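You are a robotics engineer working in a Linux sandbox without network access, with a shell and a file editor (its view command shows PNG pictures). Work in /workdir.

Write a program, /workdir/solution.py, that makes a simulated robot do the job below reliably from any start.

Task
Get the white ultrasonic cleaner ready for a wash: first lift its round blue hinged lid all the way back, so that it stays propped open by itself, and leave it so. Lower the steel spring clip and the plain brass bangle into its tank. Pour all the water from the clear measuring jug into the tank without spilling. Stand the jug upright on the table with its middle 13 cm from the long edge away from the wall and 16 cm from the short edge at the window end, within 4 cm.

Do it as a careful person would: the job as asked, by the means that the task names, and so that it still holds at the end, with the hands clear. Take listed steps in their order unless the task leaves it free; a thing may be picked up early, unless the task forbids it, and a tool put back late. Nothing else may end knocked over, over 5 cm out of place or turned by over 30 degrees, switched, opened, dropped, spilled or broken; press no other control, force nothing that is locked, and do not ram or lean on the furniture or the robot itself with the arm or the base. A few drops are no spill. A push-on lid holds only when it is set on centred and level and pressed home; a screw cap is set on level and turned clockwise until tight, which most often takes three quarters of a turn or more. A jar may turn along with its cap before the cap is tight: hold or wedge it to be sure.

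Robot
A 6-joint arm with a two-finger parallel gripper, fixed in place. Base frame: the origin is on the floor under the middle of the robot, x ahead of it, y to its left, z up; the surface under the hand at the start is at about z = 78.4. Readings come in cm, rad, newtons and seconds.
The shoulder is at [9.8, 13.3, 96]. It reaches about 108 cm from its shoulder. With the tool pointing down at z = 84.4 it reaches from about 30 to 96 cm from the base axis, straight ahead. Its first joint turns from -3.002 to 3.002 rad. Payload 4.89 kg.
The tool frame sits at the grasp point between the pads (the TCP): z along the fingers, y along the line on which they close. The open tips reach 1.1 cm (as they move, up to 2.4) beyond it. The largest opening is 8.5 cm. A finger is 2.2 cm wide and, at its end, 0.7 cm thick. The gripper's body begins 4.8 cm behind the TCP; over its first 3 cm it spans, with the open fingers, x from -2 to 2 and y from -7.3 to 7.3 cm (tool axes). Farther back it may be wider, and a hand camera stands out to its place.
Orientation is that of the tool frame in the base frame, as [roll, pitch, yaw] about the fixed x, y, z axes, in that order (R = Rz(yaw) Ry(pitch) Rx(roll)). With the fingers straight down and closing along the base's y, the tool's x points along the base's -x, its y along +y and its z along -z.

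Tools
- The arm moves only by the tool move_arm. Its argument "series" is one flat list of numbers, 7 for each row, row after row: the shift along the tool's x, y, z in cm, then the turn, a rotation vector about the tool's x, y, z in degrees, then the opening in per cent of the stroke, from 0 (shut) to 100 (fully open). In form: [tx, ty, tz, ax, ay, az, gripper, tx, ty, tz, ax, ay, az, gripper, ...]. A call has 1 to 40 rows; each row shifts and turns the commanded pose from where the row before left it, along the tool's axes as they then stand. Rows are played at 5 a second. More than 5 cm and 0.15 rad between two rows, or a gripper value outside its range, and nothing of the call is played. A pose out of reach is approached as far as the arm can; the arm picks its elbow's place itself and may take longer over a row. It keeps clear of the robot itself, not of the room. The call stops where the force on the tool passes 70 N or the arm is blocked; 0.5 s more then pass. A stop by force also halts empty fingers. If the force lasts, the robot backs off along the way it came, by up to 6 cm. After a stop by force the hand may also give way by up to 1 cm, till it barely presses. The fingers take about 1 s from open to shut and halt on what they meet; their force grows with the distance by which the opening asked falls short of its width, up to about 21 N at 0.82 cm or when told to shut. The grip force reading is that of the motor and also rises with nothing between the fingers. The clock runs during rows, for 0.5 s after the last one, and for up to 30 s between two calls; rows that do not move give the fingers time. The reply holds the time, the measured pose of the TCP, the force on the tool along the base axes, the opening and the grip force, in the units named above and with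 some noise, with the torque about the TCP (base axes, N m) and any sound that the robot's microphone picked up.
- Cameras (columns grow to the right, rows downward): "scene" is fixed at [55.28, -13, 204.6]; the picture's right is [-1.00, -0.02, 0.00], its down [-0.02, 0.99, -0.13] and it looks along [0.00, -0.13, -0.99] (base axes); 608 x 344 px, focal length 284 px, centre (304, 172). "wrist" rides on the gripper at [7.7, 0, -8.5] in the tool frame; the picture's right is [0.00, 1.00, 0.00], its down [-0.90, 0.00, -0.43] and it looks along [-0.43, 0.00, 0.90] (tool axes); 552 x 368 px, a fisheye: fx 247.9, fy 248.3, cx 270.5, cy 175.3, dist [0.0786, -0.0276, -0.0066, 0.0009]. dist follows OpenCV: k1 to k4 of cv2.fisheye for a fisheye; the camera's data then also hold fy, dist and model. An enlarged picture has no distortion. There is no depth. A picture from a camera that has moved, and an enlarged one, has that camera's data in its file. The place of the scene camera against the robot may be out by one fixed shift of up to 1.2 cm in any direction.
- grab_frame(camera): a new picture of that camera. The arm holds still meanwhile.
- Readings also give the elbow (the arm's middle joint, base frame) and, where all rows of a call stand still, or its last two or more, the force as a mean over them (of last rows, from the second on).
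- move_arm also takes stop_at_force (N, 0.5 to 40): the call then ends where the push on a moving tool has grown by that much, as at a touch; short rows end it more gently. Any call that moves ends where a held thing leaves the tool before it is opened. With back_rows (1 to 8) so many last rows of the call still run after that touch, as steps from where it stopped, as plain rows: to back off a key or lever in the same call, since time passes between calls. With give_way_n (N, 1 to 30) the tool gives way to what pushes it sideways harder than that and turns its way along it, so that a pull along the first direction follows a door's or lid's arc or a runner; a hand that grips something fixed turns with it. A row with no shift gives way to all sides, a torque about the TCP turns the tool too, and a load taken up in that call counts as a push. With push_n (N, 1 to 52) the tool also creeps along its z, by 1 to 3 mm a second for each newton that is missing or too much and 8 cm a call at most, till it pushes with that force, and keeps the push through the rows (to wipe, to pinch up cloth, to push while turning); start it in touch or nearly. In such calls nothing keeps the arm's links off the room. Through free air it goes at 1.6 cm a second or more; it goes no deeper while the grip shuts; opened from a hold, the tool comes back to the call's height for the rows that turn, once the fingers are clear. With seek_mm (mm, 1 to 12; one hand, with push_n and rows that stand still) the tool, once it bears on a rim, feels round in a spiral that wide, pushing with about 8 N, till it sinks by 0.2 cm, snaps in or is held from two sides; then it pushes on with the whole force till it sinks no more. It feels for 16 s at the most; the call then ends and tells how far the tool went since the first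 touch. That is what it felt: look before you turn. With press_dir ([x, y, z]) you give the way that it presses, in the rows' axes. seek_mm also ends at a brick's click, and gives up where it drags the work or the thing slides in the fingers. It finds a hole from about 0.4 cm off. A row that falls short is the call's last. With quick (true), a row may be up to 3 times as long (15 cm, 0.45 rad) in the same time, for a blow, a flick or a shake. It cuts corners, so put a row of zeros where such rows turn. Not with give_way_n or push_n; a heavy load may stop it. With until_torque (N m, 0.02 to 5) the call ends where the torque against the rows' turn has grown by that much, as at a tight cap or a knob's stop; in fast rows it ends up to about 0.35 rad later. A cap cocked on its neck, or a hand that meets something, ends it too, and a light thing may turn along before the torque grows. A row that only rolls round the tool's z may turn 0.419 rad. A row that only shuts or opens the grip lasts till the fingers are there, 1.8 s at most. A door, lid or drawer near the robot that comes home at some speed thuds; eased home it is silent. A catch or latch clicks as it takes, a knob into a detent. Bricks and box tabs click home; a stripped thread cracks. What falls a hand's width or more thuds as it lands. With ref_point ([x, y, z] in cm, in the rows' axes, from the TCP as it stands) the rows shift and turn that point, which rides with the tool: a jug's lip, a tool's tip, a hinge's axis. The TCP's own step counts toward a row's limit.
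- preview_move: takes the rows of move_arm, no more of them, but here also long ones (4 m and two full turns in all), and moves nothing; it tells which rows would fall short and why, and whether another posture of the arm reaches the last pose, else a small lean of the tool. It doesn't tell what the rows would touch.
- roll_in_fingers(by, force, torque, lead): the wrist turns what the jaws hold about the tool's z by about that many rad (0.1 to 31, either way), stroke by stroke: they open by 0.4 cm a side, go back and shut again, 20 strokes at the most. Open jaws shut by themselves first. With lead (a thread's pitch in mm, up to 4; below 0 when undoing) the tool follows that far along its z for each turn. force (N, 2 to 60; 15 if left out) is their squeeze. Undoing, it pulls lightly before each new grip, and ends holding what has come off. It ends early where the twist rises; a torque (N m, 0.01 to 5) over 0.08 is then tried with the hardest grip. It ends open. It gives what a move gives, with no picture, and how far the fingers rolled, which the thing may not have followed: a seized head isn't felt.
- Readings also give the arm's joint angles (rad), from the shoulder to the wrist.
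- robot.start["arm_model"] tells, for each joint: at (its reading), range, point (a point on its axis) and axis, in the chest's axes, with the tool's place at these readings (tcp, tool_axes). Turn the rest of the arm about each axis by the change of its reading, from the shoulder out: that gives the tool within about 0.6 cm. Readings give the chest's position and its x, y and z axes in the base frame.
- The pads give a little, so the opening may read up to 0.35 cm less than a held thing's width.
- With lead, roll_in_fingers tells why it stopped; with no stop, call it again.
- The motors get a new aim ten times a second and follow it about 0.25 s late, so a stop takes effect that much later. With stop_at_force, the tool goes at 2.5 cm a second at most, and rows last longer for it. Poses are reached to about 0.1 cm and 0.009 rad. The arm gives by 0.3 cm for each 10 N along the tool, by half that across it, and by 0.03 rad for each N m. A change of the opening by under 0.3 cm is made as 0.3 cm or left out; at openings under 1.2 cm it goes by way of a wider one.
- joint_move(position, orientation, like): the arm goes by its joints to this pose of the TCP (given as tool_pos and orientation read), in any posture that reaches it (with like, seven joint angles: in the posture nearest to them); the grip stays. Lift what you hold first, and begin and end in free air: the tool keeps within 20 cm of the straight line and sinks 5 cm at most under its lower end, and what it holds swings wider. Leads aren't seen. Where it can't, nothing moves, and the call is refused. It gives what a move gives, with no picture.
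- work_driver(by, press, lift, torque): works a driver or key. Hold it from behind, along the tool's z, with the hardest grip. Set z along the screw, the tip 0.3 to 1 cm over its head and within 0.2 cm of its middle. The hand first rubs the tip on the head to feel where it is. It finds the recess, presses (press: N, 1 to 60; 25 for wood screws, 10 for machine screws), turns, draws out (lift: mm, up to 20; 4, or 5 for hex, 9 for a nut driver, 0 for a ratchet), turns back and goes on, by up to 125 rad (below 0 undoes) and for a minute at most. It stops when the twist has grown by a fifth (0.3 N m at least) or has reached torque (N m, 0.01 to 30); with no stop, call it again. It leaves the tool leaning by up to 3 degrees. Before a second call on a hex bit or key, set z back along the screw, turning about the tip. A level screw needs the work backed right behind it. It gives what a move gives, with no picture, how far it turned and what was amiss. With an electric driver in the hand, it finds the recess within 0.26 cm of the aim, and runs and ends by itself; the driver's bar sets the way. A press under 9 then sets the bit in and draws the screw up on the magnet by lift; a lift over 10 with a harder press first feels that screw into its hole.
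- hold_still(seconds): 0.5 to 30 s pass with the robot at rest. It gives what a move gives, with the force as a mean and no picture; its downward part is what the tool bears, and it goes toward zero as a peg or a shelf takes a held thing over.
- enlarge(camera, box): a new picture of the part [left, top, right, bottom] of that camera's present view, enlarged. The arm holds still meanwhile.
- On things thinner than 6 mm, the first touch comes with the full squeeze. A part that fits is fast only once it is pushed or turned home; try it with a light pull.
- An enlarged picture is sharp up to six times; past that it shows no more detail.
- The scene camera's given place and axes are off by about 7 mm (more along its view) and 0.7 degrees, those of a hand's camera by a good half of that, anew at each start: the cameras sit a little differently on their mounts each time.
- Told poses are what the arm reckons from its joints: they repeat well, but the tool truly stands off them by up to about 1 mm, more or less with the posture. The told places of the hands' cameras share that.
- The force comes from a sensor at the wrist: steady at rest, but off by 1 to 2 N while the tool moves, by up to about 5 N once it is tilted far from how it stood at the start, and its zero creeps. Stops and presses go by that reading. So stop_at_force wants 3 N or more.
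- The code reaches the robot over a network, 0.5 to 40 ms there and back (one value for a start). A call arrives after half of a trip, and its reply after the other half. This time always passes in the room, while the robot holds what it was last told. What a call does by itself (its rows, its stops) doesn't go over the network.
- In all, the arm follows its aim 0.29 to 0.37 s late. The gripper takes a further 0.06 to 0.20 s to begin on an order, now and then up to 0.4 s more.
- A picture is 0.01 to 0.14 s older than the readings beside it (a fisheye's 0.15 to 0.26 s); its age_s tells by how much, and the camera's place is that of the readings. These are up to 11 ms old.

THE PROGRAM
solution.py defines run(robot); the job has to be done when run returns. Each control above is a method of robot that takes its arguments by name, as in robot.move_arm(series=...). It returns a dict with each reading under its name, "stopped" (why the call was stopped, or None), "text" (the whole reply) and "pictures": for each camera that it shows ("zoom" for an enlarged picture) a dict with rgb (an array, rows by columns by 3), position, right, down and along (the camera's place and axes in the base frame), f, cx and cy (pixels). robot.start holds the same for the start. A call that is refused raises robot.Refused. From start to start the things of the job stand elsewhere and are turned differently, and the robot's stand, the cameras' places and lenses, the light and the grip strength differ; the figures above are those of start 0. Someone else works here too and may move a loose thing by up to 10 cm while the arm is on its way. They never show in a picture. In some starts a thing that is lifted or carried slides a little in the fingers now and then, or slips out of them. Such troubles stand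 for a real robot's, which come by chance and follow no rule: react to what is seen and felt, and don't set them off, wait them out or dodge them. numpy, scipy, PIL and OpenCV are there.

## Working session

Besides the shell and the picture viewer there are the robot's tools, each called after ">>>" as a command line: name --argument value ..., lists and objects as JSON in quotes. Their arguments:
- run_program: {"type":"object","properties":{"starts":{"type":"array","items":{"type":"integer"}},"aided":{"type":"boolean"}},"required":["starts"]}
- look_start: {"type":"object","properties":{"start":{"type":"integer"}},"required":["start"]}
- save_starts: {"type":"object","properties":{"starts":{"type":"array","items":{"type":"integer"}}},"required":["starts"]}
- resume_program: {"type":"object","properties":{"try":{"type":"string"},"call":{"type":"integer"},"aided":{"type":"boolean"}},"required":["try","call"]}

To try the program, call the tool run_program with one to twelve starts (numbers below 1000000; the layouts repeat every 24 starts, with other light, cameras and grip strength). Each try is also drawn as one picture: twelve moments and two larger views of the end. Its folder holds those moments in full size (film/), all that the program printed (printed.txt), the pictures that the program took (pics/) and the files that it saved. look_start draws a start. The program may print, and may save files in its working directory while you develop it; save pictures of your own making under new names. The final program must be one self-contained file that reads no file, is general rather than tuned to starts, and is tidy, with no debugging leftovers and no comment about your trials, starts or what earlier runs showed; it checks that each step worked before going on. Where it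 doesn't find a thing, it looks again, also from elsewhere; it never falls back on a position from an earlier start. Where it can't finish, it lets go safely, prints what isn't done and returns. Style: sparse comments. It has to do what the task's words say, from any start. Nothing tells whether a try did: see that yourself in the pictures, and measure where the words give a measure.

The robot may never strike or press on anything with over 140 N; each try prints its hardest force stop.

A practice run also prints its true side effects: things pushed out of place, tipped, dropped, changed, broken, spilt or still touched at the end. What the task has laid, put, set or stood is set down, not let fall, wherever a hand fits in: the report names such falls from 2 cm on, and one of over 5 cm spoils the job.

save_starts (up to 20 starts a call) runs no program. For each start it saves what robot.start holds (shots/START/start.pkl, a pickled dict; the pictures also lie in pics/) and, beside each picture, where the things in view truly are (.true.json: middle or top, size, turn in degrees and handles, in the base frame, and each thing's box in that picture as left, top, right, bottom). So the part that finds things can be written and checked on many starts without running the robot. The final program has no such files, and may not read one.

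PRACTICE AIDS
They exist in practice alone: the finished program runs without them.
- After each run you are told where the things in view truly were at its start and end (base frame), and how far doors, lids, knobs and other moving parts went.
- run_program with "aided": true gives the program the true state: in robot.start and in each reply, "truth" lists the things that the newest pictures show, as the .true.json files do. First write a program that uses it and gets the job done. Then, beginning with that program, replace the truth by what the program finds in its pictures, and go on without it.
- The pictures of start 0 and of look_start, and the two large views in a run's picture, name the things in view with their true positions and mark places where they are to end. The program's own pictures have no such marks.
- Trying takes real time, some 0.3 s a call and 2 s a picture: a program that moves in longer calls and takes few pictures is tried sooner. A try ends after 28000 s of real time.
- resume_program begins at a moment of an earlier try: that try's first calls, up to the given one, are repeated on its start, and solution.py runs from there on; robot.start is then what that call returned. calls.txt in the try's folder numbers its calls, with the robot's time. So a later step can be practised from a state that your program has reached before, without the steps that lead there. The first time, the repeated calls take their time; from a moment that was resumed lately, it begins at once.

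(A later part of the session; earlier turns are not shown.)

```bash
cd /workdir && sed -n 861,1283p solution.py
```

```text
                self.survey += self.hand.look_wide()

    def search(self, name, sightings, locate, near=None):
        """Looks for a thing where it was last seen, then wherever the table shows its like."""
        found = None if near is None else locate(near)
        for start in (None if near is None and self.survey else 4, 18, -4):
            if found is not None:
                break
            if start is not None:
                self.look_over_table(start)
            hits = [hit for view in self.survey for hit in sightings(view, ground_seen(view), 30)]
            tried = []
            for score, pose in sorted(hits, key=lambda hit: -hit[0]):
                depth, along, _ = place(inverse(self.table) @ pose)
                likely = score > 0.4 and 0 < depth < WORK_DEPTH and along > 0 and apart(pose, self.cleaner) > 9
                if likely and found is None and len(tried) < 3 and all(apart(pose, other) > 5 for other in tried):
                    tried.append(pose)
                    found = locate(pose)
        if found is None:
            raise Failed(f"the {name} was not found")
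        return found

    def locate_piece(self, piece, near):
        self.hand.set_grip(100)
        views = self.hand.look_from([(34, -35, -5), (34, 35, -5)], place(near), 14)
        hits = [piece.sightings(view, flat(*place(near)[:2], TABLE + 0.3, 0), 18, 0.1)[0] for view in views]
        if len(hits) < 2 or min(score for score, _ in hits) < 0.5:
            return None
        middle = meeting([place(view.pose) for view in views], [place(pose) for _, pose in hits])
        pose, quality = settle(views, piece.outline, flat(*middle, yaw_of(hits[0][1])), piece.spread)
        return at_height(pose, max(pose[2, 3], TABLE)) if quality > 0.45 and -1 < pose[2, 3] - TABLE < 13 else None

    def locate_jug(self, near):
        self.hand.set_grip(100)
        for _ in range(2):
            views = self.hand.look_from([(36, 0, -10), (36, -45, 10), (36, 45, 10)], apply(near, [0, 0, 9]), 14)
            if len(views) < 2:
                return None
            jug, quality = spot_jug(views, near)
            if quality > 0.5 and apart(jug, near) < 6:
                self.jug_views = views
                return jug
            near = jug
        return None

    def find_jug(self):
        self.jug = self.search("jug", lambda view, *area: jug_shapes([view], *area), self.locate_jug, self.jug)

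    def check_tank(self, view):
        """Follows the open cleaner if it has been shifted; tells whether the view shows its tank."""
        cleaner, quality = spot_tank(view, self.cleaner)
        if quality > 0.55 and apart(cleaner, self.cleaner) > (0 if quality > 0.8 else 1):
            self.note_cleaner(cleaner, self.swing)
        return quality > 0.55

    def look_into_tank(self):
        """A close view of the open tank; if it is not where it stood, it is sought from farther off."""
        hand = self.hand
        hand.follow([at_height(hand.pose, max(hand.pose[2, 3], TABLE + 17))])
        for distance, radius in ((30, 9), (42, 20), (30, 9), (30, 9)):
            before, mouth = self.cleaner, apply(self.cleaner, [0, 0, 8])
            if hand.face(mouth, distance, yaw_of(before) + 180, -10):
                view = hand.look(mouth, radius)
                if self.check_tank(view) and radius < 10 and apart(before, self.cleaner) < 1:
                    return view
        raise Failed("the tank can't be seen")

    # ---- the lid

    def lid_is_open(self):
        hand, middle = self.hand, apply(self.cleaner, [2, 0, 15])
        hand.set_grip(100)
        for distance, lean in ((36, 15), (42, 8)):
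            if hand.face(middle, distance, yaw_of(self.cleaner) + 180, lean):
                view = hand.look(middle, 15)
                if self.check_tank(view):
                    swing, clearness = lid_swing(view, self.cleaner)
                    if swing > LID_SWING - 9 and clearness > 0.35:
                        return True
        return False

    def open_lid(self):
        hand = self.hand
        for _ in range(4):
            grasp = tab_grasp(self.cleaner, 0)
            hand.set_grip(55)
            if hand.travel(grasp @ shift(z=-6)) and self.lid_in_place() and not hand.feel(grasp, 5):
                if 2.7 < hand.set_grip(0) < 3.6:
                    angles = [*range(3, 97, 3), 98, 99.5, 101, LID_SWING]
                    hand.follow([tab_grasp(self.cleaner, angle) for angle in angles])
                    self.note_cleaner(self.cleaner, LID_SWING)
                hand.set_grip(55)
            hand.follow([hand.pose @ shift(z=-6)])
            if self.lid_is_open():
                self.contents = tank_contents(self.look_into_tank(), self.cleaner)
                return
            if not self.measure_cleaner(self.cleaner):
                self.find_cleaner()
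        raise Failed("the lid does not stand open")

    def lid_in_place(self):
        view = self.hand.look(apply(self.cleaner, [-3, 0, LID_HEIGHT]), 9)
        pose, quality = settle([view], LID, self.cleaner, [0.3, 0.3, 0, 0, 0, 1])
        return quality > 0.35 and apart(pose, self.cleaner) < 1.2

    # ---- the clip and the bangle

    def put_in(self, piece):
        lying = None
        for _ in range(6):
            lying = self.search(piece.name, piece.sightings, lambda near: self.locate_piece(piece, near), lying)
            if apart(lying, self.cleaner) < TANK_RADIUS:
                return
            if self.take(piece, lying):
                lowered = self.lower_in(piece)
                still_held = not lowered and self.hand.opening > piece.width[0]
                if still_held:
                    self.let_go()
                lying = at_height(self.hand.pose, TABLE)
                if not still_held and self.tank_holds(piece):
                    if not lowered:
                        print(f"The {piece.name} slipped from the fingers into the tank.")
                    return
        raise Failed(f"the {piece.name} could not be brought into the tank")

    def take(self, piece, lying):
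        hand = self.hand
        grasps = piece.grasps(flat(*place(lying), yaw_of(lying if piece is SPRING_CLIP else self.table)))
        grasp = next((pose for pose in grasps if hand.allows([pose, shift(z=12) @ pose])), None)
        if grasp is None:
            raise Failed(f"the {piece.name} lies out of reach")
        hand.set_grip(piece.jaws)
        if not (hand.travel(shift(z=12) @ grasp) and hand.follow([shift(z=4) @ grasp])):
            return False
        score, seen = piece.sightings(hand.look(place(lying), 6), lying, 7, 0.08)[0]
        if score < 0.4 or apart(seen, lying) > 0.6:
            return False
        hand.follow([shift(z=1.5) @ grasp])
        hand.feel(shift(z=-1.2) @ grasp)
        if hand.pose[2, 3] < grasp[2, 3] + 0.6 and piece.width[0] < hand.set_grip(0) < piece.width[1]:
            if piece is BANGLE:
                self.deepen_grip()
            lifted = shift(z=3) @ hand.pose
            from_edge = self.table[:3, 0] * max(0, 8 - place(inverse(self.table) @ lifted)[0])
            if hand.follow([lifted, shift(*from_edge) @ lifted], step=1.5) and hand.opening > piece.width[0]:
                return True
        hand.set_grip(piece.jaws)
        hand.follow([shift(z=6) @ hand.pose])
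        return False

    def deepen_grip(self):
        """Lays the pinched bangle part way over the table's edge, where the fingers can reach down past it."""
        hand, skim = self.hand, shift(z=0.7)
        pinch = hand.pose
        depth, along, height = place(inverse(self.table) @ pinch)
        if depth > place(inverse(self.table) @ self.cleaner)[0] - 14 or abs(height - FINGERTIP) > 0.5:
            return
        for along in np.arange(min(along, 36), 10, -4):
            edge = self.table @ downward(1.0 - BANGLE_RADIUS, along, height, 90)
            way = sweep(skim @ pinch, skim @ edge)
            if slack([edge]) > 0.15 and hand.allows(way):
                break
        else:
            return
        if hand.follow([skim @ pinch]) and hand.follow(way, step=2):
            hand.feel(edge)
            hand.set_grip((hand.opening + 0.55) / 0.085)
            hand.feel(shift(z=-1.6) @ edge)
            hand.set_grip(0)

    def lower_in(self, piece):
        """Carries the held piece round the open lid and sets it on the tank's floor."""
        hand = self.hand

        def over_tank(height):
            x, y, lean = piece.in_tank
            return self.cleaner @ downward(x, y, height, 180) @ spin(X, lean)

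        ahead, aside, _ = place(inverse(self.cleaner) @ hand.pose)
        stops = [self.cleaner @ downward(-1, np.clip(aside, -20, 20), 17, 180)] * bool(ahead > -1) + [over_tank(17)]
        if not all(hand.travel(stop, TABLE + 17) for stop in stops):
            return False
        if not self.check_tank(hand.look(apply(self.cleaner, [0, 0, TANK_RIM]), 10)):
            self.look_into_tank()
        if not hand.travel(over_tank(13), TABLE + 17):
            return False
        hand.feel(over_tank(TANK_FLOOR + FINGERTIP - 0.6))
        lowered = hand.opening > piece.width[0] and hand.pose[2, 3] < TABLE + TANK_RIM
        if lowered:
            hand.follow([shift(z=0.15) @ hand.pose])
            hand.set_grip((hand.opening + 0.9) / 0.085)
        hand.follow([over_tank(17)], step=2.5)
        return lowered

    def tank_holds(self, piece):
        """Tells whether the piece is in the tank, be it lying flat or not."""
        self.hand.set_grip(100)
        view, before = self.look_into_tank(), self.contents
        self.contents = tank_contents(view, self.cleaner)
        changed = np.mean(np.linalg.norm(self.contents - before, axis=1) > 0.3)
        score, pose = piece.sightings(view, self.cleaner @ shift(z=TANK_FLOOR + 0.3), 8, 0.08)[0]
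        return changed > 0.02 or (score > 0.5 and apart(pose, self.cleaner) < TANK_RADIUS - 2)

    # ---- the jug

    def jug_way(self, start, goal, grasp, via=()):
        """A path for the jug, up and across to over the goal, and the joints' slack on it."""
        lifts, swing = [[at_height(start, TABLE + JUG_LIFT)]], wrap(yaw_of(goal) - yaw_of(start))
        ahead, aside, _ = place(inverse(self.cleaner) @ start)
        if ahead > 3 and abs(aside) < 22:
            off_lid = self.cleaner @ shift(ahead, np.sign(aside) * 23)
            lifts.append([shift(z=2) @ start, shift(z=2) @ off_lid, shift(z=JUG_LIFT) @ off_lid])
        for lift, way in itertools.product(lifts, (swing, swing - np.sign(swing) * 360)):
            path = upright_path([start, *lift, *via, at_height(goal, TABLE + JUG_LIFT)], way)
            tools = [pose @ grasp for pose in path]
            room = slack(tools + [goal @ grasp])
            if room > 0 and min(self.hand.clearance(tools), self.hand.clearance(path, JUG_BALLS)) > 1:
                return path[1:], room
        return None, -1.0

    def plan_pour(self):
        """A grasp from which the jug can be poured as it stands, with the heading and the way there; or None."""
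        best, plan = 0.15, None
        via = [self.cleaner @ shift(-8, np.clip(place(inverse(self.cleaner) @ self.jug)[1], -20, 20), JUG_LIFT)]
        for lean, heading in itertools.product((28, 20), (-90, -100)):
            grasp = rim_grasp(-90, lean, -1)
            path, room = self.jug_way(self.jug, pouring(self.cleaner, heading, 0), grasp, via)
            room = min(room, 0.3, slack([pouring(self.cleaner, heading, tilt) @ grasp for tilt in range(0, 111, 10)]))
            if room > best:
                best, plan = room, (grasp, heading, path)
        return plan

    def move_jug(self, goals):
        """Stands the jug at one of the goals, by the grasp that suits the arm best."""
        best, plan = -9.0, None
        angles, leans = (-130, -110, -90, -65, 65, 90, 110, 130), (0, -15, 15, -30, 30)
        for angle, lean, side in itertools.product(angles, leans, (1, -1)):
            grasp = rim_grasp(angle, lean, side)
            if slack([self.jug @ grasp, shift(z=JUG_LIFT) @ self.jug @ grasp]) > 0:
                for rank, goal in enumerate(goals):
                    path, room = self.jug_way(self.jug, goal, grasp)
                    score = min(room, 0.4) - abs(lean) / 300 - abs(abs(angle) - 90) / 400 - rank / 20
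                    if path and score > best:
                        best, plan = score, (grasp, path)
        if plan is None:
            raise Failed("the jug stands out of reach")
        if self.take_jug(plan[0]):
            self.carry_jug(plan[1])
            self.set_jug_down()

    def take_jug(self, grasp):
        hand, pose = self.hand, self.jug @ grasp
        hand.set_grip(55)
        if not hand.travel(shift(z=7) @ pose):
            return False
        view = hand.look(apply(self.jug, JUG_MIDDLE), 13)
        seen, quality = settle([view], jug_outline, self.jug, [0.4, 0.4, 0, 0, 0, 2])
        if quality < 0.42 or apart(seen, self.jug) > 0.8:
            return False
        if not hand.feel(pose) and 0.3 < hand.set_grip(0) < 1.5:
            self.held_jug = inverse(grasp)
            if hand.follow([shift(z=2) @ pose], step=0.7) and hand.opening > 0.3:
                return True
        self.held_jug = None
        hand.set_grip(55)
        hand.follow([shift(z=8) @ pose], step=2.5)
        return False

    def watch_jug(self):
        """Sees how the jug now sits in the fingers."""
        hand = self.hand
        self.jug = hand.pose @ self.held_jug
        if hand.opening < 0.2:
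            self.held_jug = None
            raise Slipped("the jug slipped out of the fingers")
        view = hand.look(apply(self.jug, JUG_MIDDLE), 13)
        held, quality = track_jug(view, hand.pose, self.held_jug)
        if quality > 0.42:
            self.held_jug = held
        self.jug = hand.pose @ self.held_jug

    def steer_jug(self, poses, **pace):
        """Takes the held jug through the poses, as far as the arm can; tells whether it got to the last."""
        tools = [pose @ inverse(self.held_jug) for pose in poses]
        tools = list(itertools.takewhile(lambda tool: slack([tool]) > -0.03, tools))
        arrived = bool(tools) and self.hand.follow(tools, **pace) and len(tools) == len(poses)
        self.watch_jug()
        return arrived

    def carry_jug(self, path):
        for part in np.array_split(path, len(path) // 9 + 1):
            if not self.steer_jug(list(part), step=3.2, turn=6):
                raise Failed("the jug's way is barred")

    def set_jug_down(self):
        """Lowers the jug by feel, and lets go only where it meets the table itself."""
        hand = self.hand
        spot = flat(*place(self.jug)[:2], TABLE, yaw_of(self.jug))
        blocked = hand.feel(shift(z=3) @ spot @ inverse(self.held_jug), 6)
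        if not blocked:
            self.watch_jug()
            hand.follow([shift(z=2.2) @ spot @ inverse(self.held_jug)], step=2.5, turn=3)
            blocked = not hand.feel(shift(z=-4.5) @ hand.pose, 3.5)
        if blocked:
            hand.follow([at_height(spot, TABLE + JUG_LIFT) @ inverse(self.held_jug)], step=2.5)
            self.watch_jug()
            raise Failed("the jug found no footing")
        self.jug, self.held_jug = spot, None
        hand.set_grip(50)
        hand.follow([shift(z=8) @ hand.pose], step=2.5)

    def pour(self, heading):
        """Tips the held jug over the tank, far enough to run dry if the arm can, and rights it."""
        def tipped(tilts):
            poses = [pouring(self.cleaner, heading, tilt) for tilt in tilts]
            return [pose for pose in poses if apply(pose @ inverse(self.held_jug), [0, 0, -25])[2] > TABLE + 18]

        self.check_tank(self.hand.look(apply(self.cleaner, [0, 0, TANK_RIM]), 12))
        stages = (0, 30, 3), (30, 55, 2), (55, 72, 0.75), (72, 84, 0.75), (84, 96, 0.75), (96, 115, 2)
        for first, last, step in stages:
            poses = tipped(np.arange(first, last + 0.1, step))
            if not (poses and self.steer_jug(poses)):
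                break
        steepest = np.degrees(np.arccos(self.jug[2, 2]))
        self.poured = steepest > 100
        self.hand.rest(3)
        for tilts in np.array_split(np.linspace(steepest - 3, 0, 24), 2):
            self.steer_jug([pouring(self.cleaner, heading, tilt) for tilt in tilts])

    def jug_spot(self, along, turn=0.0):
        """The jug at its distance from the long edge; with no turn, its spout is toward the window."""
        return self.table @ flat(JUG_GOAL[0], along, 0, turn - 90) @ shift(*-JUG_MIDDLE[:2])

    def bring_jug_forward(self):
        """Sets the held jug at its place, with the pinched side turned away from the table's edges."""
        start = flat(*place(self.jug), yaw_of(self.jug))
        for turn in (-90, -60, -30, 0, 30, 60):
            path, _ = self.jug_way(start, self.jug_spot(JUG_GOAL[1], turn), inverse(self.held_jug),
                                   [self.cleaner @ shift(-16, 6, JUG_LIFT)])
            if path:
                self.carry_jug(path)
                return self.set_jug_down()
        raise Failed("the jug can't be brought to the table's front")

    def with_jug(self, action):
        """Does something with the jug and then finds it again, also if it has slipped out on the way."""
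        try:
            action()
        except Slipped:
            print("The jug slipped out of the fingers" + ("." if self.poured else "; water may have been spilled."))
            self.hand.follow([at_height(self.hand.pose, max(self.hand.pose[2, 3], TABLE + 25))])
            self.jug = flat(*place(self.jug)[:2], TABLE, yaw_of(self.jug))
        self.find_jug()

    def pour_or_turn(self):
        """Pours the jug if it stands well for that; otherwise stands it so that it does."""
        plan = self.plan_pour()
        if plan is None:
            self.move_jug([self.jug_spot(JUG_GOAL[1] + 14, turn) for turn in (0, -35, 35)])
        elif self.take_jug(plan[0]):
            self.carry_jug(plan[2])
            self.pour(plan[1])
            self.bring_jug_forward()

    def empty_jug(self):
        self.find_jug()
        for _ in range(6):
            self.with_jug(self.pour_or_turn)
            if self.poured and water_tint(self.jug_views, self.jug) < 0.14:
                return
        raise Failed("the jug still holds water")

    def stand_jug(self):
        for tolerance in (1.8, 1.8, 2.5, 2.5):
            if self.jug_miss() < tolerance:
                return
            turn = yaw_of(inverse(self.table) @ self.jug) + 90
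            self.with_jug(lambda: self.move_jug([self.jug_spot(JUG_GOAL[1], turn + more) for more in (0, 45, -45)]))
        if self.jug_miss() > 3.5:
            raise Failed("the jug does not stand at its place")

    def jug_miss(self):
        return np.linalg.norm(apply(inverse(self.table) @ self.jug, JUG_MIDDLE)[:2] - JUG_GOAL)

    # ---- the end

    def check_lid(self):
        if not self.lid_is_open():
            raise Failed("the lid no longer stands open")

    def let_go(self):
        """Sets down what the fingers hold, on the free front of the table if it can, and draws back."""
        hand = self.hand
        if self.held_jug is not None:
            try:
                self.bring_jug_forward()
            except Failed:
                pass
        elif hand.grip == 0 and hand.opening > 0.3 and self.table is not None:
            hand.travel(self.table @ downward(14, 38, 8, 180), TABLE + 17)
        if hand.grip == 0 and hand.opening > 0.3:
            hand.feel(shift(z=-25) @ hand.pose, step=0.2)
        hand.set_grip(max(hand.grip, 45))
        hand.follow([shift(z=8) @ hand.pose], step=2.5)


def run(robot):
    job = Job(robot)
    steps = [("opening the lid", [job.find_cleaner, job.find_table, job.open_lid]),
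             ("lowering the clip into the tank", [lambda: job.put_in(SPRING_CLIP)]),
             ("lowering the bangle into the tank", [lambda: job.put_in(BANGLE)]),
             ("pouring the water", [job.empty_jug]),
             ("standing the jug at its place", [job.stand_jug]),
             ("seeing that the lid stays open", [job.check_lid])]
    for done, (_, actions) in enumerate(steps):
        try:
            for action in actions:
                action()
        except (Failed, robot.Refused) as trouble:
            job.let_go()
            print(f"Stopped: {trouble}. Not done: {', '.join(name for name, _ in steps[done:])}.")
            return
    print("Done: the lid stands open, the clip, the bangle and the water are in the tank, and the jug is at its place.")
```

>>> run_program --starts '[104,105,106,107,108,109,110,111,112,113,114,115]'

```text
start 104: the program ran to its end; ended at 385 s after 223 calls; force stops 0; side effects: none; picture: runs/036_start104/film.png
truly, at the start (base frame, cm): lid of the ultrasonic cleaner middle [62.9, -29.0, 89.0], turned to -0.0 degrees (shut 0.0, open 102.0); spring clip middle [75.5, 21.3, 78.8], turned -90.0 degrees; ultrasonic cleaner middle [61.6, -29.0, 83.3], turned -90.0 degrees; brass bangle middle [25.8, -17.4, 78.4], turned 6.0 degrees; water jug middle [72.1, -48.1, 85.2], turned -151.0 degrees; work table middle [62.5, 20.0, 39.0], turned -90.0 degrees
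truly, at the end (base frame, cm): lid of the ultrasonic cleaner middle [72.8, -29.1, 97.2], turned to 102.0 degrees (shut 0.0, open 102.0); ultrasonic cleaner middle [61.7, -29.0, 83.3], turned -91.0 degrees; water jug middle [33.4, -53.8, 85.2], turned -1.0 degrees; work table middle [62.5, 20.0, 39.0], turned -90.0 degrees; lid middle [51.5, -44.0, 87.4], turned -90.0 degrees; start key of the ultrasonic cleaner middle [53.4, -28.9, 83.1], slid to -0.0 (shut 0.0, open 0.2); jar of wooden beads middle [51.5, -44.0, 82.9], turned -90.0 degrees; lid middle [51.5, -53.5, 87.4], turned -90.0 degrees; bead scale tare button middle [50.4, -14.0, 80.3], slid to -0.0 (shut 0.0, open 0.2); jar of turquoise glass beads middle [51.5, -53.5, 82.9], turned -90.0 degrees; bead scale middle [59.0, -8.5, 79.3], turned -90.0 degrees
truly, parts that move: lid of the ultrasonic cleaner turns from 0 (shut) to 102 (open) degrees: -0 at the start, -0 to 102 on the way, 102 at the end; start key of the ultrasonic cleaner slides from 0 (shut) to 2 (open) mm: -0 at the start, -0 to -0 on the way, -0 at the end; bead scale tare button slides from 0 (shut) to 2 (open) mm: -0 at the start, -0 to -0 on the way, -0 at the end; tray of the UV lamp slides from 0 (shut) to 92 (open) mm: 0 at the start, 0 to 0 on the way, 0 at the end; start key of the UV lamp slides from 0 (shut) to 2 (open) mm: -0 at the start, -0 to -0 on the way, -0 at the end; jaw of the spring clip turns from 0 (shut) to 32 (open) degrees: -0 at the start, -0 to -0 on the way, -0 at the end; desk lamp switch slides from 0 (shut) to 2 (open) mm: -0 at the start, -0 to -0 on the way, -0 at the end
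Done: the lid stands open, the clip, the bangle and the water are in the tank, and the jug is at its place.

start 105: the program ran to its end; ended at 443 s after 256 calls; force stops 0; side effects: none; picture: runs/036_start105/film.png
truly, at the start (base frame, cm): lid of the ultrasonic cleaner middle [68.5, 27.5, 89.0], turned to -0.0 degrees (shut 0.0, open 102.0); ultrasonic cleaner middle [67.6, 26.6, 83.3], turned -45.0 degrees; brass bangle middle [52.5, 0.4, 78.4], turned -29.0 degrees; water jug middle [94.8, 15.5, 85.2], turned 75.0 degrees; work table middle [33.6, 61.9, 39.0], turned -45.0 degrees
truly, at the end (base frame, cm): lid of the ultrasonic cleaner middle [75.5, 34.4, 97.2], turned to 101.2 degrees (shut 0.0, open 102.0); ultrasonic cleaner middle [67.6, 26.6, 83.3], turned -45.0 degrees; water jug middle [65.7, -10.2, 85.2], turned 46.0 degrees; work table middle [33.6, 61.9, 39.0], turned -45.0 degrees; lid middle [71.1, 8.8, 87.4], turned -45.0 degrees; start key of the ultrasonic cleaner middle [61.7, 20.8, 83.1], slid to -0.0 (shut 0.0, open 0.2); jar of wooden beads middle [71.1, 8.8, 82.9], turned -45.0 degrees; lid middle [77.8, 2.1, 87.4], turned -45.0 degrees; bead scale tare button middle [49.1, 29.3, 80.3], slid to -0.0 (shut 0.0, open 0.2); jar of turquoise glass beads middle [77.8, 2.1, 82.9], turned -45.0 degrees; bead scale middle [51.3, 39.2, 79.3], turned -45.0 degrees
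truly, parts that move: lid of the ultrasonic cleaner turns from 0 (shut) to 102 (open) degrees: -0 at the start, -0 to 102 on the way, 101.2 at the end; start key of the ultrasonic cleaner slides from 0 (shut) to 2 (open) mm: -0 at the start, -0 to -0 on the way, -0 at the end; bead scale tare button slides from 0 (shut) to 2 (open) mm: -0 at the start, -0 to -0 on the way, -0 at the end; tray of the UV lamp slides from 0 (shut) to 92 (open) mm: 0 at the start, 0 to 0 on the way, 0 at the end; start key of the UV lamp slides from 0 (shut) to 2 (open) mm: -0 at the start, -0 to -0 on the way, -0 at the end; jaw of the spring clip turns from 0 (shut) to 32 (open) degrees: -0 at the start, -0 to -0 on the way, -0 at the end; desk lamp switch slides from 0 (shut) to 2 (open) mm: -0 at the start, -0 to -0 on the way, -0 at the end
Done: the lid stands open, the clip, the bangle and the water are in the tank, and the jug is at its place.

start 106: the program ran to its end; ended at 449 s after 256 calls; force stops 0; side effects: none; picture: runs/036_start106/film.png
truly, at the start (base frame, cm): lid of the ultrasonic cleaner middle [62.9, -24.0, 89.0], turned to -0.0 degrees (shut 0.0, open 102.0); ultrasonic cleaner middle [61.6, -24.0, 83.3], turned -90.0 degrees; brass bangle middle [25.9, -35.4, 78.4], turned 94.0 degrees; water jug middle [68.4, -55.1, 85.2], turned -134.0 degrees; work table middle [62.5, 25.0, 39.0], turned -90.0 degrees; spool of purple and white waxed thread middle [61.1, 19.4, 80.5], turned -90.0 degrees; spool of rust brown waxed thread middle [61.1, 29.5, 80.5], turned -90.0 degrees; bead box middle [63.0, 25.0, 80.5], turned -90.0 degrees; copper brown leather cord middle [69.2, 20.4, 81.6]; banded hank of black cord middle [67.1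, 16.6, 80.9], turned -90.0 degrees; spool of black waxed thread middle [65.1, 27.2, 80.4], turned -90.0 degrees; banded hank of black cord middle [67.1, 14.6, 80.9], turned -90.0 degrees; tied coil of black cord middle [69.2, 20.1, 80.1], turned -90.0 degrees
truly, at the end (base frame, cm): lid of the ultrasonic cleaner middle [72.7, -24.1, 97.2], turned to 101.6 degrees (shut 0.0, open 102.0); ultrasonic cleaner middle [61.6, -24.1, 83.3], turned -90.0 degrees; water jug middle [33.6, -48.7, 85.2], turned -6.0 degrees; work table middle [62.5, 25.0, 39.0], turned -90.0 degrees; lid middle [51.5, -39.0, 87.4], turned -90.0 degrees; start key of the ultrasonic cleaner middle [53.3, -24.1, 83.1], slid to -0.0 (shut 0.0, open 0.2); jar of wooden beads middle [51.5, -39.0, 82.9], turned -90.0 degrees; lid middle [51.5, -48.5, 87.4], turned -90.0 degrees; bead scale tare button middle [50.4, -9.0, 80.3], slid to -0.0 (shut 0.0, open 0.2); jar of turquoise glass beads middle [51.5, -48.5, 82.9], turned -90.0 degrees; bead scale middle [59.0, -3.5, 79.3], turned -90.0 degrees
truly, parts that move: lid of the ultrasonic cleaner turns from 0 (shut) to 102 (open) degrees: -0 at the start, -0 to 101.6 on the way, 101.6 at the end; start key of the ultrasonic cleaner slides from 0 (shut) to 2 (open) mm: -0 at the start, -0 to -0 on the way, -0 at the end; bead scale tare button slides from 0 (shut) to 2 (open) mm: -0 at the start, -0 to -0 on the way, -0 at the end; tray of the UV lamp slides from 0 (shut) to 92 (open) mm: 0 at the start, 0 to 0 on the way, 0 at the end; start key of the UV lamp slides from 0 (shut) to 2 (open) mm: -0 at the start, -0 to -0 on the way, -0 at the end; jaw of the spring clip turns from 0 (shut) to 32 (open) degrees: -0 at the start, -0 to -0 on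 the way, -0 at the end; desk lamp switch slides from 0 (shut) to 2 (open) mm: -0 at the start, -0 to -0 on the way, -0 at the end
Done: the lid stands open, the clip, the bangle and the water are in the tank, and the jug is at its place.

start 107: the program ran to its end; ended at 399 s after 223 calls; force stops 0; side effects: none; picture: runs/036_start107/film.png
truly, at the start (base frame, cm): lid of the ultrasonic cleaner middle [68.5, 27.5, 89.0], turned to -0.0 degrees (shut 0.0, open 102.0); spring clip middle [41.8, 72.0, 78.8], turned -45.0 degrees; ultrasonic cleaner middle [67.6, 26.6, 83.3], turned -45.0 degrees; brass bangle middle [56.8, 12.6, 78.4], turned -91.0 degrees; water jug middle [93.6, 10.9, 85.2], turned -146.0 degrees; work table middle [33.6, 61.9, 39.0], turned -45.0 degrees; bead scale tare button middle [49.1, 29.3, 80.3], slid to -0.0 (shut 0.0, open 0.2)
truly, at the end (base frame, cm): lid of the ultrasonic cleaner middle [75.6, 34.5, 97.2], turned to 102.0 degrees (shut 0.0, open 102.0); ultrasonic cleaner middle [67.6, 26.7, 83.3], turned -46.0 degrees; water jug middle [65.5, -10.7, 85.2], turned 45.0 degrees; work table middle [33.6, 61.9, 39.0], turned -45.0 degrees; lid middle [71.1, 8.9, 87.4], turned -45.0 degrees; start key of the ultrasonic cleaner middle [61.7, 20.9, 83.1], slid to -0.0 (shut 0.0, open 0.2); jar of wooden beads middle [71.1, 8.9, 82.9], turned -45.0 degrees; lid middle [77.8, 2.2, 87.4], turned -45.0 degrees; bead scale tare button middle [49.1, 29.3, 80.3], slid to -0.0 (shut 0.0, open 0.2); jar of turquoise glass beads middle [77.8, 2.2, 82.9], turned -45.0 degrees; bead scale middle [51.2, 39.3, 79.3], turned -45.0 degrees
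truly, parts that move: lid of the ultrasonic cleaner turns from 0 (shut) to 102 (open) degrees: -0 at the start, -0 to 102 on the way, 102 at the end; bead scale tare button slides from 0 (shut) to 2 (open) mm: -0 at the start, -0 to -0 on the way, -0 at the end; start key of the ultrasonic cleaner slides from 0 (shut) to 2 (open) mm: -0 at the start, -0 to -0 on the way, -0 at the end; tray of the UV lamp slides from 0 (shut) to 92 (open) mm: 0 at the start, 0 to 0 on the way, 0 at the end; start key of the UV lamp slides from 0 (shut) to 2 (open) mm: -0 at the start, -0 to -0 on the way, -0 at the end; jaw of the spring clip turns from 0 (shut) to 32 (open) degrees: -0 at the start, -0 to -0 on the way, -0 at the end; desk lamp switch slides from 0 (shut) to 2 (open) mm: -0 at the start, -0 to -0 on the way, -0 at the end
Done: the lid stands open, the clip, the bangle and the water are in the tank, and the jug is at its place.

start 108: the program ran to its end; ended at 392 s after 223 calls; force stops 0; side effects: none; picture: runs/036_start108/film.png
truly, at the start (base frame, cm): lid of the ultrasonic cleaner middle [72.0, 31.0, 89.0], turned to -0.0 degrees (shut 0.0, open 102.0); spring clip middle [45.3, 75.5, 78.8], turned -45.0 degrees; ultrasonic cleaner middle [71.1, 30.1, 83.3], turned -45.0 degrees; brass bangle middle [36.3, 10.0, 78.4], turned -132.0 degrees; water jug middle [91.3, 18.3, 85.2], turned 147.0 degrees; work table middle [37.1, 65.4, 39.0], turned -45.0 degrees; bead scale tare button middle [52.6, 32.8, 80.3], slid to -0.0 (shut 0.0, open 0.2)
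truly, at the end (base frame, cm): lid of the ultrasonic cleaner middle [78.8, 37.8, 97.2], turned to 99.8 degrees (shut 0.0, open 102.0); ultrasonic cleaner middle [71.2, 30.1, 83.3], turned -45.0 degrees; water jug middle [69.1, -7.1, 85.2], turned 33.0 degrees; work table middle [37.1, 65.4, 39.0], turned -45.0 degrees; lid middle [74.6, 12.4, 87.4], turned -45.0 degrees; start key of the ultrasonic cleaner middle [65.3, 24.2, 83.1], slid to -0.0 (shut 0.0, open 0.2); jar of wooden beads middle [74.6, 12.4, 82.9], turned -45.0 degrees; lid middle [81.3, 5.7, 87.4], turned -45.0 degrees; bead scale tare button middle [52.6, 32.8, 80.3], slid to -0.0 (shut 0.0, open 0.2); jar of turquoise glass beads middle [81.3, 5.7, 82.9], turned -45.0 degrees; bead scale middle [54.8, 42.8, 79.3], turned -45.0 degrees
truly, parts that move: lid of the ultrasonic cleaner turns from 0 (shut) to 102 (open) degrees: -0 at the start, -0 to 102 on the way, 99.8 at the end; bead scale tare button slides from 0 (shut) to 2 (open) mm: -0 at the start, -0 to -0 on the way, -0 at the end; start key of the ultrasonic cleaner slides from 0 (shut) to 2 (open) mm: -0 at the start, -0 to -0 on the way, -0 at the end; tray of the UV lamp slides from 0 (shut) to 92 (open) mm: 0 at the start, 0 to 0 on the way, 0 at the end; start key of the UV lamp slides from 0 (shut) to 2 (open) mm: -0 at the start, -0 to -0 on the way, -0 at the end; jaw of the spring clip turns from 0 (shut) to 32 (open) degrees: -0 at the start, -0 to -0 on the way, -0 at the end; desk lamp switch slides from 0 (shut) to 2 (open) mm: -0 at the start, -0 to -0 on the way, -0 at the end
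Done: the lid stands open, the clip, the bangle and the water are in the tank, and the jug is at its place.

start 109: the program ran to its end; ended at 396 s after 223 calls; force stops 0; side effects: none; picture: runs/036_start109/film.png
truly, at the start (base frame, cm): lid of the ultrasonic cleaner middle [68.5, 34.6, 89.0], turned to -0.0 degrees (shut 0.0, open 102.0); spring clip middle [41.8, 79.1, 78.8], turned -45.0 degrees; ultrasonic cleaner middle [67.6, 33.7, 83.3], turned -45.0 degrees; brass bangle middle [48.1, 6.1, 78.4], turned 3.0 degrees; water jug middle [89.9, 26.6, 85.2], turned 124.0 degrees; work table middle [33.6, 69.0, 39.0], turned -45.0 degrees; lid middle [71.1, 15.9, 87.4], turned -45.0 degrees; lid middle [77.8, 9.2, 87.4], turned -45.0 degrees
truly, at the end (base frame, cm): lid of the ultrasonic cleaner middle [75.4, 41.6, 97.2], turned to 101.8 degrees (shut 0.0, open 102.0); ultrasonic cleaner middle [67.6, 33.7, 83.3], turned -45.0 degrees; water jug middle [65.2, -4.0, 85.2], turned 43.0 degrees; work table middle [33.6, 69.0, 39.0], turned -45.0 degrees; lid middle [71.1, 15.9, 87.4], turned -45.0 degrees; start key of the ultrasonic cleaner middle [61.7, 27.8, 83.1], slid to -0.0 (shut 0.0, open 0.2); jar of wooden beads middle [71.1, 15.9, 82.9], turned -45.0 degrees; lid middle [77.8, 9.2, 87.4], turned -45.0 degrees; bead scale tare button middle [49.1, 36.4, 80.3], slid to -0.0 (shut 0.0, open 0.2); jar of turquoise glass beads middle [77.8, 9.2, 82.9], turned -45.0 degrees; bead scale middle [51.2, 46.3, 79.3], turned -45.0 degrees
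truly, parts that move: lid of the ultrasonic cleaner turns from 0 (shut) to 102 (open) degrees: -0 at the start, -0 to 102 on the way, 101.8 at the end; start key of the ultrasonic cleaner slides from 0 (shut) to 2 (open) mm: -0 at the start, -0 to -0 on the way, -0 at the end; bead scale tare button slides from 0 (shut) to 2 (open) mm: -0 at the start, -0 to -0 on the way, -0 at the end; tray of the UV lamp slides from 0 (shut) to 92 (open) mm: 0 at the start, 0 to 0 on the way, 0 at the end; start key of the UV lamp slides from 0 (shut) to 2 (open) mm: -0 at the start, -0 to -0 on the way, -0 at the end; jaw of the spring clip turns from 0 (shut) to 32 (open) degrees: -0 at the start, -0 to -0 on the way, -0 at the end; desk lamp switch slides from 0 (shut) to 2 (open) mm: -0 at the start, -0 to -0 on the way, -0 at the end
Done: the lid stands open, the clip, the bangle and the water are in the tank, and the jug is at its place.

start 110: the program ran to its end; ended at 455 s after 256 calls; force stops 0; side effects: none; picture: runs/036_start110/film.png
truly, at the start (base frame, cm): lid of the ultrasonic cleaner middle [65.0, 31.1, 89.0], turned to -0.0 degrees (shut 0.0, open 102.0); spring clip middle [38.2, 75.6, 78.8], turned -45.0 degrees; ultrasonic cleaner middle [64.1, 30.1, 83.3], turned -45.0 degrees; brass bangle middle [44.3, 17.3, 78.4], turned -111.0 degrees; water jug middle [91.2, 19.0, 85.2], turned -42.0 degrees; work table middle [30.0, 65.4, 39.0], turned -45.0 degrees; lid middle [67.5, 12.4, 87.4], turned -45.0 degrees; lid middle [74.2, 5.7, 87.4], turned -45.0 degrees; start key of the ultrasonic cleaner middle [58.2, 24.3, 83.1], slid to -0.0 (shut 0.0, open 0.2); jar of wooden beads middle [67.5, 12.4, 82.9], turned -45.0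 degrees
truly, at the end (base frame, cm): lid of the ultrasonic cleaner middle [71.9, 38.1, 97.2], turned to 102.0 degrees (shut 0.0, open 102.0); ultrasonic cleaner middle [64.0, 30.2, 83.3], turned -45.0 degrees; water jug middle [61.8, -7.3, 85.2], turned 46.0 degrees; work table middle [30.0, 65.4, 39.0], turned -45.0 degrees; lid middle [67.5, 12.4, 87.4], turned -45.0 degrees; start key of the ultrasonic cleaner middle [58.2, 24.3, 83.1], slid to -0.0 (shut 0.0, open 0.2); jar of wooden beads middle [67.5, 12.4, 82.9], turned -45.0 degrees; lid middle [74.2, 5.7, 87.4], turned -45.0 degrees; bead scale tare button middle [45.5, 32.8, 80.3], slid to -0.0 (shut 0.0, open 0.2); jar of turquoise glass beads middle [74.2, 5.7, 82.9], turned -45.0 degrees; bead scale middle [47.7, 42.8, 79.3], turned -45.0 degrees
truly, parts that move: lid of the ultrasonic cleaner turns from 0 (shut) to 102 (open) degrees: -0 at the start, -0 to 102 on the way, 102 at the end; start key of the ultrasonic cleaner slides from 0 (shut) to 2 (open) mm: -0 at the start, -0 to -0 on the way, -0 at the end; bead scale tare button slides from 0 (shut) to 2 (open) mm: -0 at the start, -0 to -0 on the way, -0 at the end; tray of the UV lamp slides from 0 (shut) to 92 (open) mm: 0 at the start, 0 to 0 on the way, 0 at the end; start key of the UV lamp slides from 0 (shut) to 2 (open) mm: -0 at the start, -0 to -0 on the way, -0 at the end; jaw of the spring clip turns from 0 (shut) to 32 (open) degrees: -0 at the start, -0 to -0 on the way, -0 at the end; desk lamp switch slides from 0 (shut) to 2 (open) mm: -0 at the start, -0 to -0 on the way, -0 at the end
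Done: the lid stands open, the clip, the bangle and the water are in the tank, and the jug is at its place.

start 111: the program ran to its end; ended at 454 s after 256 calls; force stops 0; side effects: none; picture: runs/036_start111/film.png
truly, at the start (base frame, cm): lid of the ultrasonic cleaner middle [75.6, 27.5, 89.0], turned to -0.0 degrees (shut 0.0, open 102.0); spring clip middle [48.9, 72.0, 78.8], turned -45.0 degrees; ultrasonic cleaner middle [74.7, 26.6, 83.3], turned -45.0 degrees; brass bangle middle [48.4, 5.4, 78.4], turned -35.0 degrees; water jug middle [99.3, 8.7, 85.2], turned -140.0 degrees; work table middle [40.7, 61.9, 39.0], turned -45.0 degrees
truly, at the end (base frame, cm): lid of the ultrasonic cleaner middle [82.6, 34.5, 97.2], turned to 102.0 degrees (shut 0.0, open 102.0); ultrasonic cleaner middle [74.7, 26.6, 83.3], turned -45.0 degrees; water jug middle [72.5, -10.6, 85.2], turned 41.0 degrees; work table middle [40.7, 61.9, 39.0], turned -45.0 degrees; lid middle [78.1, 8.8, 87.4], turned -45.0 degrees; start key of the ultrasonic cleaner middle [68.8, 20.7, 83.1], slid to -0.0 (shut 0.0, open 0.2); jar of wooden beads middle [78.1, 8.8, 82.9], turned -45.0 degrees; lid middle [84.9, 2.1, 87.4], turned -45.0 degrees; bead scale tare button middle [56.1, 29.3, 80.3], slid to -0.0 (shut 0.0, open 0.2); jar of turquoise glass beads middle [84.9, 2.1, 82.9], turned -45.0 degrees; bead scale middle [58.3, 39.2, 79.3], turned -45.0 degrees
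truly, parts that move: lid of the ultrasonic cleaner turns from 0 (shut) to 102 (open) degrees: -0 at the start, -0 to 102 on the way, 102 at the end; bead scale tare button slides from 0 (shut) to 2 (open) mm: -0 at the start, -0 to -0 on the way, -0 at the end; start key of the ultrasonic cleaner slides from 0 (shut) to 2 (open) mm: -0 at the start, -0 to -0 on the way, -0 at the end; tray of the UV lamp slides from 0 (shut) to 92 (open) mm: 0 at the start, 0 to 0 on the way, 0 at the end; lever of the embossing press turns from 0 (shut) to 76 (open) degrees: -0 at the start, -0 to -0 on the way, -0 at the end; start key of the UV lamp slides from 0 (shut) to 2 (open) mm: -0 at the start, -0 to -0 on the way, -0 at the end; jaw of the spring clip turns from 0 (shut) to 32 (open) degrees: -0 at the start, -0 to -0 on the way, -0 at the end; desk lamp switch slides from 0 (shut) to 2 (open) mm: -0 at the start, -0 to -0 on the way, -0 at the end
Done: the lid stands open, the clip, the bangle and the water are in the tank, and the jug is at its place.

start 112: the program ran to its end; ended at 396 s after 223 calls; force stops 0; side effects: none; picture: runs/036_start112/film.png
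truly, at the start (base frame, cm): lid of the ultrasonic cleaner middle [65.0, 31.0, 89.0], turned to -0.0 degrees (shut 0.0, open 102.0); spring clip middle [38.3, 75.5, 78.8], turned -45.0 degrees; ultrasonic cleaner middle [64.1, 30.1, 83.3], turned -45.0 degrees; brass bangle middle [29.6, 12.2, 78.4], turned -142.0 degrees; water jug middle [88.2, 9.1, 85.2], turned 135.0 degrees; work table middle [30.1, 65.4, 39.0], turned -45.0 degrees
truly, at the end (base frame, cm): lid of the ultrasonic cleaner middle [72.0, 38.1, 97.2], turned to 102.0 degrees (shut 0.0, open 102.0); ultrasonic cleaner middle [64.1, 30.1, 83.3], turned -45.0 degrees; water jug middle [61.7, -6.9, 85.2], turned 40.0 degrees; work table middle [30.1, 65.4, 39.0], turned -45.0 degrees; lid middle [67.5, 12.4, 87.4], turned -45.0 degrees; start key of the ultrasonic cleaner middle [58.3, 24.2, 83.1], slid to -0.0 (shut 0.0, open 0.2); jar of wooden beads middle [67.5, 12.4, 82.9], turned -45.0 degrees; lid middle [74.2, 5.7, 87.4], turned -45.0 degrees; bead scale tare button middle [45.5, 32.8, 80.3], slid to -0.0 (shut 0.0, open 0.2); jar of turquoise glass beads middle [74.2, 5.7, 82.9], turned -45.0 degrees; bead scale middle [47.7, 42.8, 79.3], turned -45.0 degrees
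truly, parts that move: lid of the ultrasonic cleaner turns from 0 (shut) to 102 (open) degrees: -0 at the start, -0 to 102 on the way, 102 at the end; start key of the ultrasonic cleaner slides from 0 (shut) to 2 (open) mm: -0 at the start, -0 to -0 on the way, -0 at the end; bead scale tare button slides from 0 (shut) to 2 (open) mm: -0 at the start, -0 to -0 on the way, -0 at the end; tray of the UV lamp slides from 0 (shut) to 92 (open) mm: 0 at the start, 0 to 0 on the way, 0 at the end; start key of the UV lamp slides from 0 (shut) to 2 (open) mm: -0 at the start, -0 to -0 on the way, -0 at the end; jaw of the spring clip turns from 0 (shut) to 32 (open) degrees: -0 at the start, -0 to -0 on the way, -0 at the end; desk lamp switch slides from 0 (shut) to 2 (open) mm: -0 at the start, -0 to -0 on the way, -0 at the end
Done: the lid stands open, the clip, the bangle and the water are in the tank, and the jug is at its place.

start 113: the program ran to its end; ended at 384 s after 223 calls; force stops 0; side effects: none; picture: runs/036_start113/film.png
truly, at the start (base frame, cm): lid of the ultrasonic cleaner middle [65.0, 31.0, 89.0], turned to -0.0 degrees (shut 0.0, open 102.0); spring clip middle [38.3, 75.5, 78.8], turned -45.0 degrees; ultrasonic cleaner middle [64.1, 30.1, 83.3], turned -45.0 degrees; brass bangle middle [41.5, 4.2, 78.4], turned -86.0 degrees; water jug middle [93.3, 14.1, 85.2], turned -166.0 degrees; work table middle [30.1, 65.4, 39.0], turned -45.0 degrees; spool of purple and white waxed thread middle [33.0, 60.4, 80.5], turned -45.0 degrees
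truly, at the end (base frame, cm): lid of the ultrasonic cleaner middle [72.0, 38.0, 97.2], turned to 102.0 degrees (shut 0.0, open 102.0); ultrasonic cleaner middle [64.1, 30.1, 83.3], turned -45.0 degrees; water jug middle [62.0, -7.0, 85.2], turned 42.0 degrees; work table middle [30.1, 65.4, 39.0], turned -45.0 degrees; lid middle [67.5, 12.4, 87.4], turned -45.0 degrees; start key of the ultrasonic cleaner middle [58.2, 24.3, 83.1], slid to -0.0 (shut 0.0, open 0.2); jar of wooden beads middle [67.5, 12.4, 82.9], turned -45.0 degrees; lid middle [74.2, 5.7, 87.4], turned -45.0 degrees; bead scale tare button middle [45.5, 32.8, 80.3], slid to -0.0 (shut 0.0, open 0.2); jar of turquoise glass beads middle [74.2, 5.7, 82.9], turned -45.0 degrees; bead scale middle [47.7, 42.8, 79.3], turned -45.0 degrees
truly, parts that move: lid of the ultrasonic cleaner turns from 0 (shut) to 102 (open) degrees: -0 at the start, -0 to 102 on the way, 102 at the end; bead scale tare button slides from 0 (shut) to 2 (open) mm: -0 at the start, -0 to -0 on the way, -0 at the end; start key of the ultrasonic cleaner slides from 0 (shut) to 2 (open) mm: -0 at the start, -0 to -0 on the way, -0 at the end; tray of the UV lamp slides from 0 (shut) to 92 (open) mm: 0 at the start, 0 to 0 on the way, 0 at the end; start key of the UV lamp slides from 0 (shut) to 2 (open) mm: -0 at the start, -0 to -0 on the way, -0 at the end; jaw of the spring clip turns from 0 (shut) to 32 (open) degrees: -0 at the start, -0 to -0 on the way, -0 at the end; desk lamp switch slides from 0 (shut) to 2 (open) mm: -0 at the start, -0 to -0 on the way, -0 at the end
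Done: the lid stands open, the clip, the bangle and the water are in the tank, and the jug is at its place.

start 114: the program ran to its end; ended at 458 s after 256 calls; force stops 0; side effects: none; picture: runs/036_start114/film.png
truly, at the start (base frame, cm): lid of the ultrasonic cleaner middle [62.9, -29.0, 89.0], turned to -0.0 degrees (shut 0.0, open 102.0); ultrasonic cleaner middle [61.6, -29.0, 83.3], turned -90.0 degrees; brass bangle middle [25.6, -34.9, 78.4], turned -73.0 degrees; water jug middle [70.6, -56.0, 85.2], turned -4.0 degrees; work table middle [62.5, 20.0, 39.0], turned -90.0 degrees; bead scale tare button middle [50.4, -14.0, 80.3], slid to -0.0 (shut 0.0, open 0.2)
truly, at the end (base frame, cm): lid of the ultrasonic cleaner middle [72.7, -29.0, 97.2], turned to 101.5 degrees (shut 0.0, open 102.0); ultrasonic cleaner middle [61.6, -29.0, 83.3], turned -90.0 degrees; water jug middle [33.9, -53.5, 85.2], turned -6.0 degrees; work table middle [62.5, 20.0, 39.0], turned -90.0 degrees; lid middle [51.5, -44.0, 87.4], turned -90.0 degrees; start key of the ultrasonic cleaner middle [53.3, -29.0, 83.1], slid to -0.0 (shut 0.0, open 0.2); jar of wooden beads middle [51.5, -44.0, 82.9], turned -90.0 degrees; lid middle [51.5, -53.5, 87.4], turned -90.0 degrees; bead scale tare button middle [50.4, -14.0, 80.3], slid to -0.0 (shut 0.0, open 0.2); jar of turquoise glass beads middle [51.5, -53.5, 82.9], turned -90.0 degrees; bead scale middle [59.0, -8.5, 79.3], turned -90.0 degrees
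truly, parts that move: lid of the ultrasonic cleaner turns from 0 (shut) to 102 (open) degrees: -0 at the start, -0 to 102 on the way, 101.5 at the end; bead scale tare button slides from 0 (shut) to 2 (open) mm: -0 at the start, -0 to -0 on the way, -0 at the end; start key of the ultrasonic cleaner slides from 0 (shut) to 2 (open) mm: -0 at the start, -0 to -0 on the way, -0 at the end; tray of the UV lamp slides from 0 (shut) to 92 (open) mm: 0 at the start, 0 to 0 on the way, 0 at the end; start key of the UV lamp slides from 0 (shut) to 2 (open) mm: -0 at the start, -0 to -0 on the way, -0 at the end; jaw of the spring clip turns from 0 (shut) to 32 (open) degrees: -0 at the start, -0 to -0 on the way, -0 at the end; desk lamp switch slides from 0 (shut) to 2 (open) mm: -0 at the start, -0 to -0 on the way, -0 at the end
Done: the lid stands open, the clip, the bangle and the water are in the tank, and the jug is at its place.

start 115: the program ran to its end; ended at 395 s after 223 calls; force stops 0; side effects: none; picture: runs/036_start115/film.png
truly, at the start (base frame, cm): lid of the ultrasonic cleaner middle [68.5, 27.5, 89.0], turned to -0.0 degrees (shut 0.0, open 102.0); ultrasonic cleaner middle [67.6, 26.6, 83.3], turned -45.0 degrees; brass bangle middle [41.8, 22.9, 78.4], turned 47.0 degrees; water jug middle [86.9, 14.6, 85.2], turned 122.0 degrees; work table middle [33.6, 61.9, 39.0], turned -45.0 degrees
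truly, at the end (base frame, cm): lid of the ultrasonic cleaner middle [75.4, 34.4, 97.2], turned to 101.3 degrees (shut 0.0, open 102.0); ultrasonic cleaner middle [67.6, 26.6, 83.3], turned -45.0 degrees; water jug middle [65.6, -10.5, 85.2], turned 40.0 degrees; work table middle [33.6, 61.9, 39.0], turned -45.0 degrees; lid middle [71.1, 8.9, 87.4], turned -45.0 degrees; start key of the ultrasonic cleaner middle [61.7, 20.7, 83.1], slid to -0.0 (shut 0.0, open 0.2); jar of wooden beads middle [71.1, 8.9, 82.9], turned -45.0 degrees; lid middle [77.8, 2.2, 87.4], turned -45.0 degrees; bead scale tare button middle [49.1, 29.3, 80.3], slid to -0.0 (shut 0.0, open 0.2); jar of turquoise glass beads middle [77.8, 2.2, 82.9], turned -45.0 degrees; bead scale middle [51.2, 39.3, 79.3], turned -45.0 degrees
truly, parts that move: lid of the ultrasonic cleaner turns from 0 (shut) to 102 (open) degrees: -0 at the start, -0 to 102 on the way, 101.3 at the end; start key of the ultrasonic cleaner slides from 0 (shut) to 2 (open) mm: -0 at the start, -0 to -0 on the way, -0 at the end; bead scale tare button slides from 0 (shut) to 2 (open) mm: -0 at the start, -0 to -0 on the way, -0 at the end; tray of the UV lamp slides from 0 (shut) to 92 (open) mm: 0 at the start, 0 to 0 on the way, 0 at the end; start key of the UV lamp slides from 0 (shut) to 2 (open) mm: -0 at the start, -0 to -0 on the way, -0 at the end; jaw of the spring clip turns from 0 (shut) to 32 (open) degrees: -0 at the start, -0 to -0 on the way, -0 at the end; desk lamp switch slides from 0 (shut) to 2 (open) mm: -0 at the start, -0 to -0 on the way, -0 at the end
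Done: the lid stands open, the clip, the bangle and the water are in the tank, and the jug is at its place.
```

```bash
cd /workdir && cat > dev/goal.py <<'E'
import numpy as np
def uv(j,t,yaw):
    a=np.radians(yaw+90); R=np.array([[np.cos(a),-np.sin(a)],[np.sin(a),np.cos(a)]])
    return R.T@(np.array(j)-t)+[42.5,90]
rows={104:((33.4,-53.8),(62.5,20),-90),105:((65.7,-10.2),(33.6,61.9),-45),106:((33.6,-48.7),(62.5,25),-90),107:((65.5,-10.7),(33.6,61.9),-45),108:((69.1,-7.1),(37.1,65.4),-45),109:((65.2,-4.0),(33.6,69.0),-45),110:((61.8,-7.3),(30.0,65.4),-45),111:((72.5,-10.6),(40.7,61.9),-45),112:((61.7,-6.9),(30.1,65.4),-45),113:((62.0,-7.0),(30.1,65.4),-45),114:((33.9,-53.5),(62.5,20),-90),115:((65.6,-10.5),(33.6,61.9),-45)}
if __name__=="__main__":
  for k,r in rows.items():
    p=uv(*r); print(k,p.round(1),round(np.linalg.norm(p-[13,16]),1))
E
python dev/goal.py; ls runs/036_start104 runs/036_start104/film; ls runs/036_start104/pics | tail -8
```

```text
104 [13.4 16.2] 0.4
105 [14.2 16.3] 1.3
106 [13.6 16.3] 0.7
107 [13.7 16.1] 0.7
108 [13.9 16.1] 0.9
109 [13.2 16. ] 0.2
110 [13.6 16.1] 0.6
111 [13.7 16.2] 0.8
112 [13.7 16.5] 0.9
113 [13.9 16.2] 0.9
114 [13.9 16.5] 1.0
115 [13.9 16.2] 0.9
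runs/036_start104:
calls.txt
film
film.png
pics
printed.txt
solution.py

runs/036_start104/film:
00_0s.png
01_22s.png
02_45s.png
03_71s.png
04_91s.png
05_110s.png
06_160s.png
07_192s.png
08_227s.png
09_284s.png
10_337s.png
11_385s.png
246_zoom.json
246_zoom.png
249_zoom.json
249_zoom.png
253_zoom.json
253_zoom.png
257_zoom.json
257_zoom.png
```

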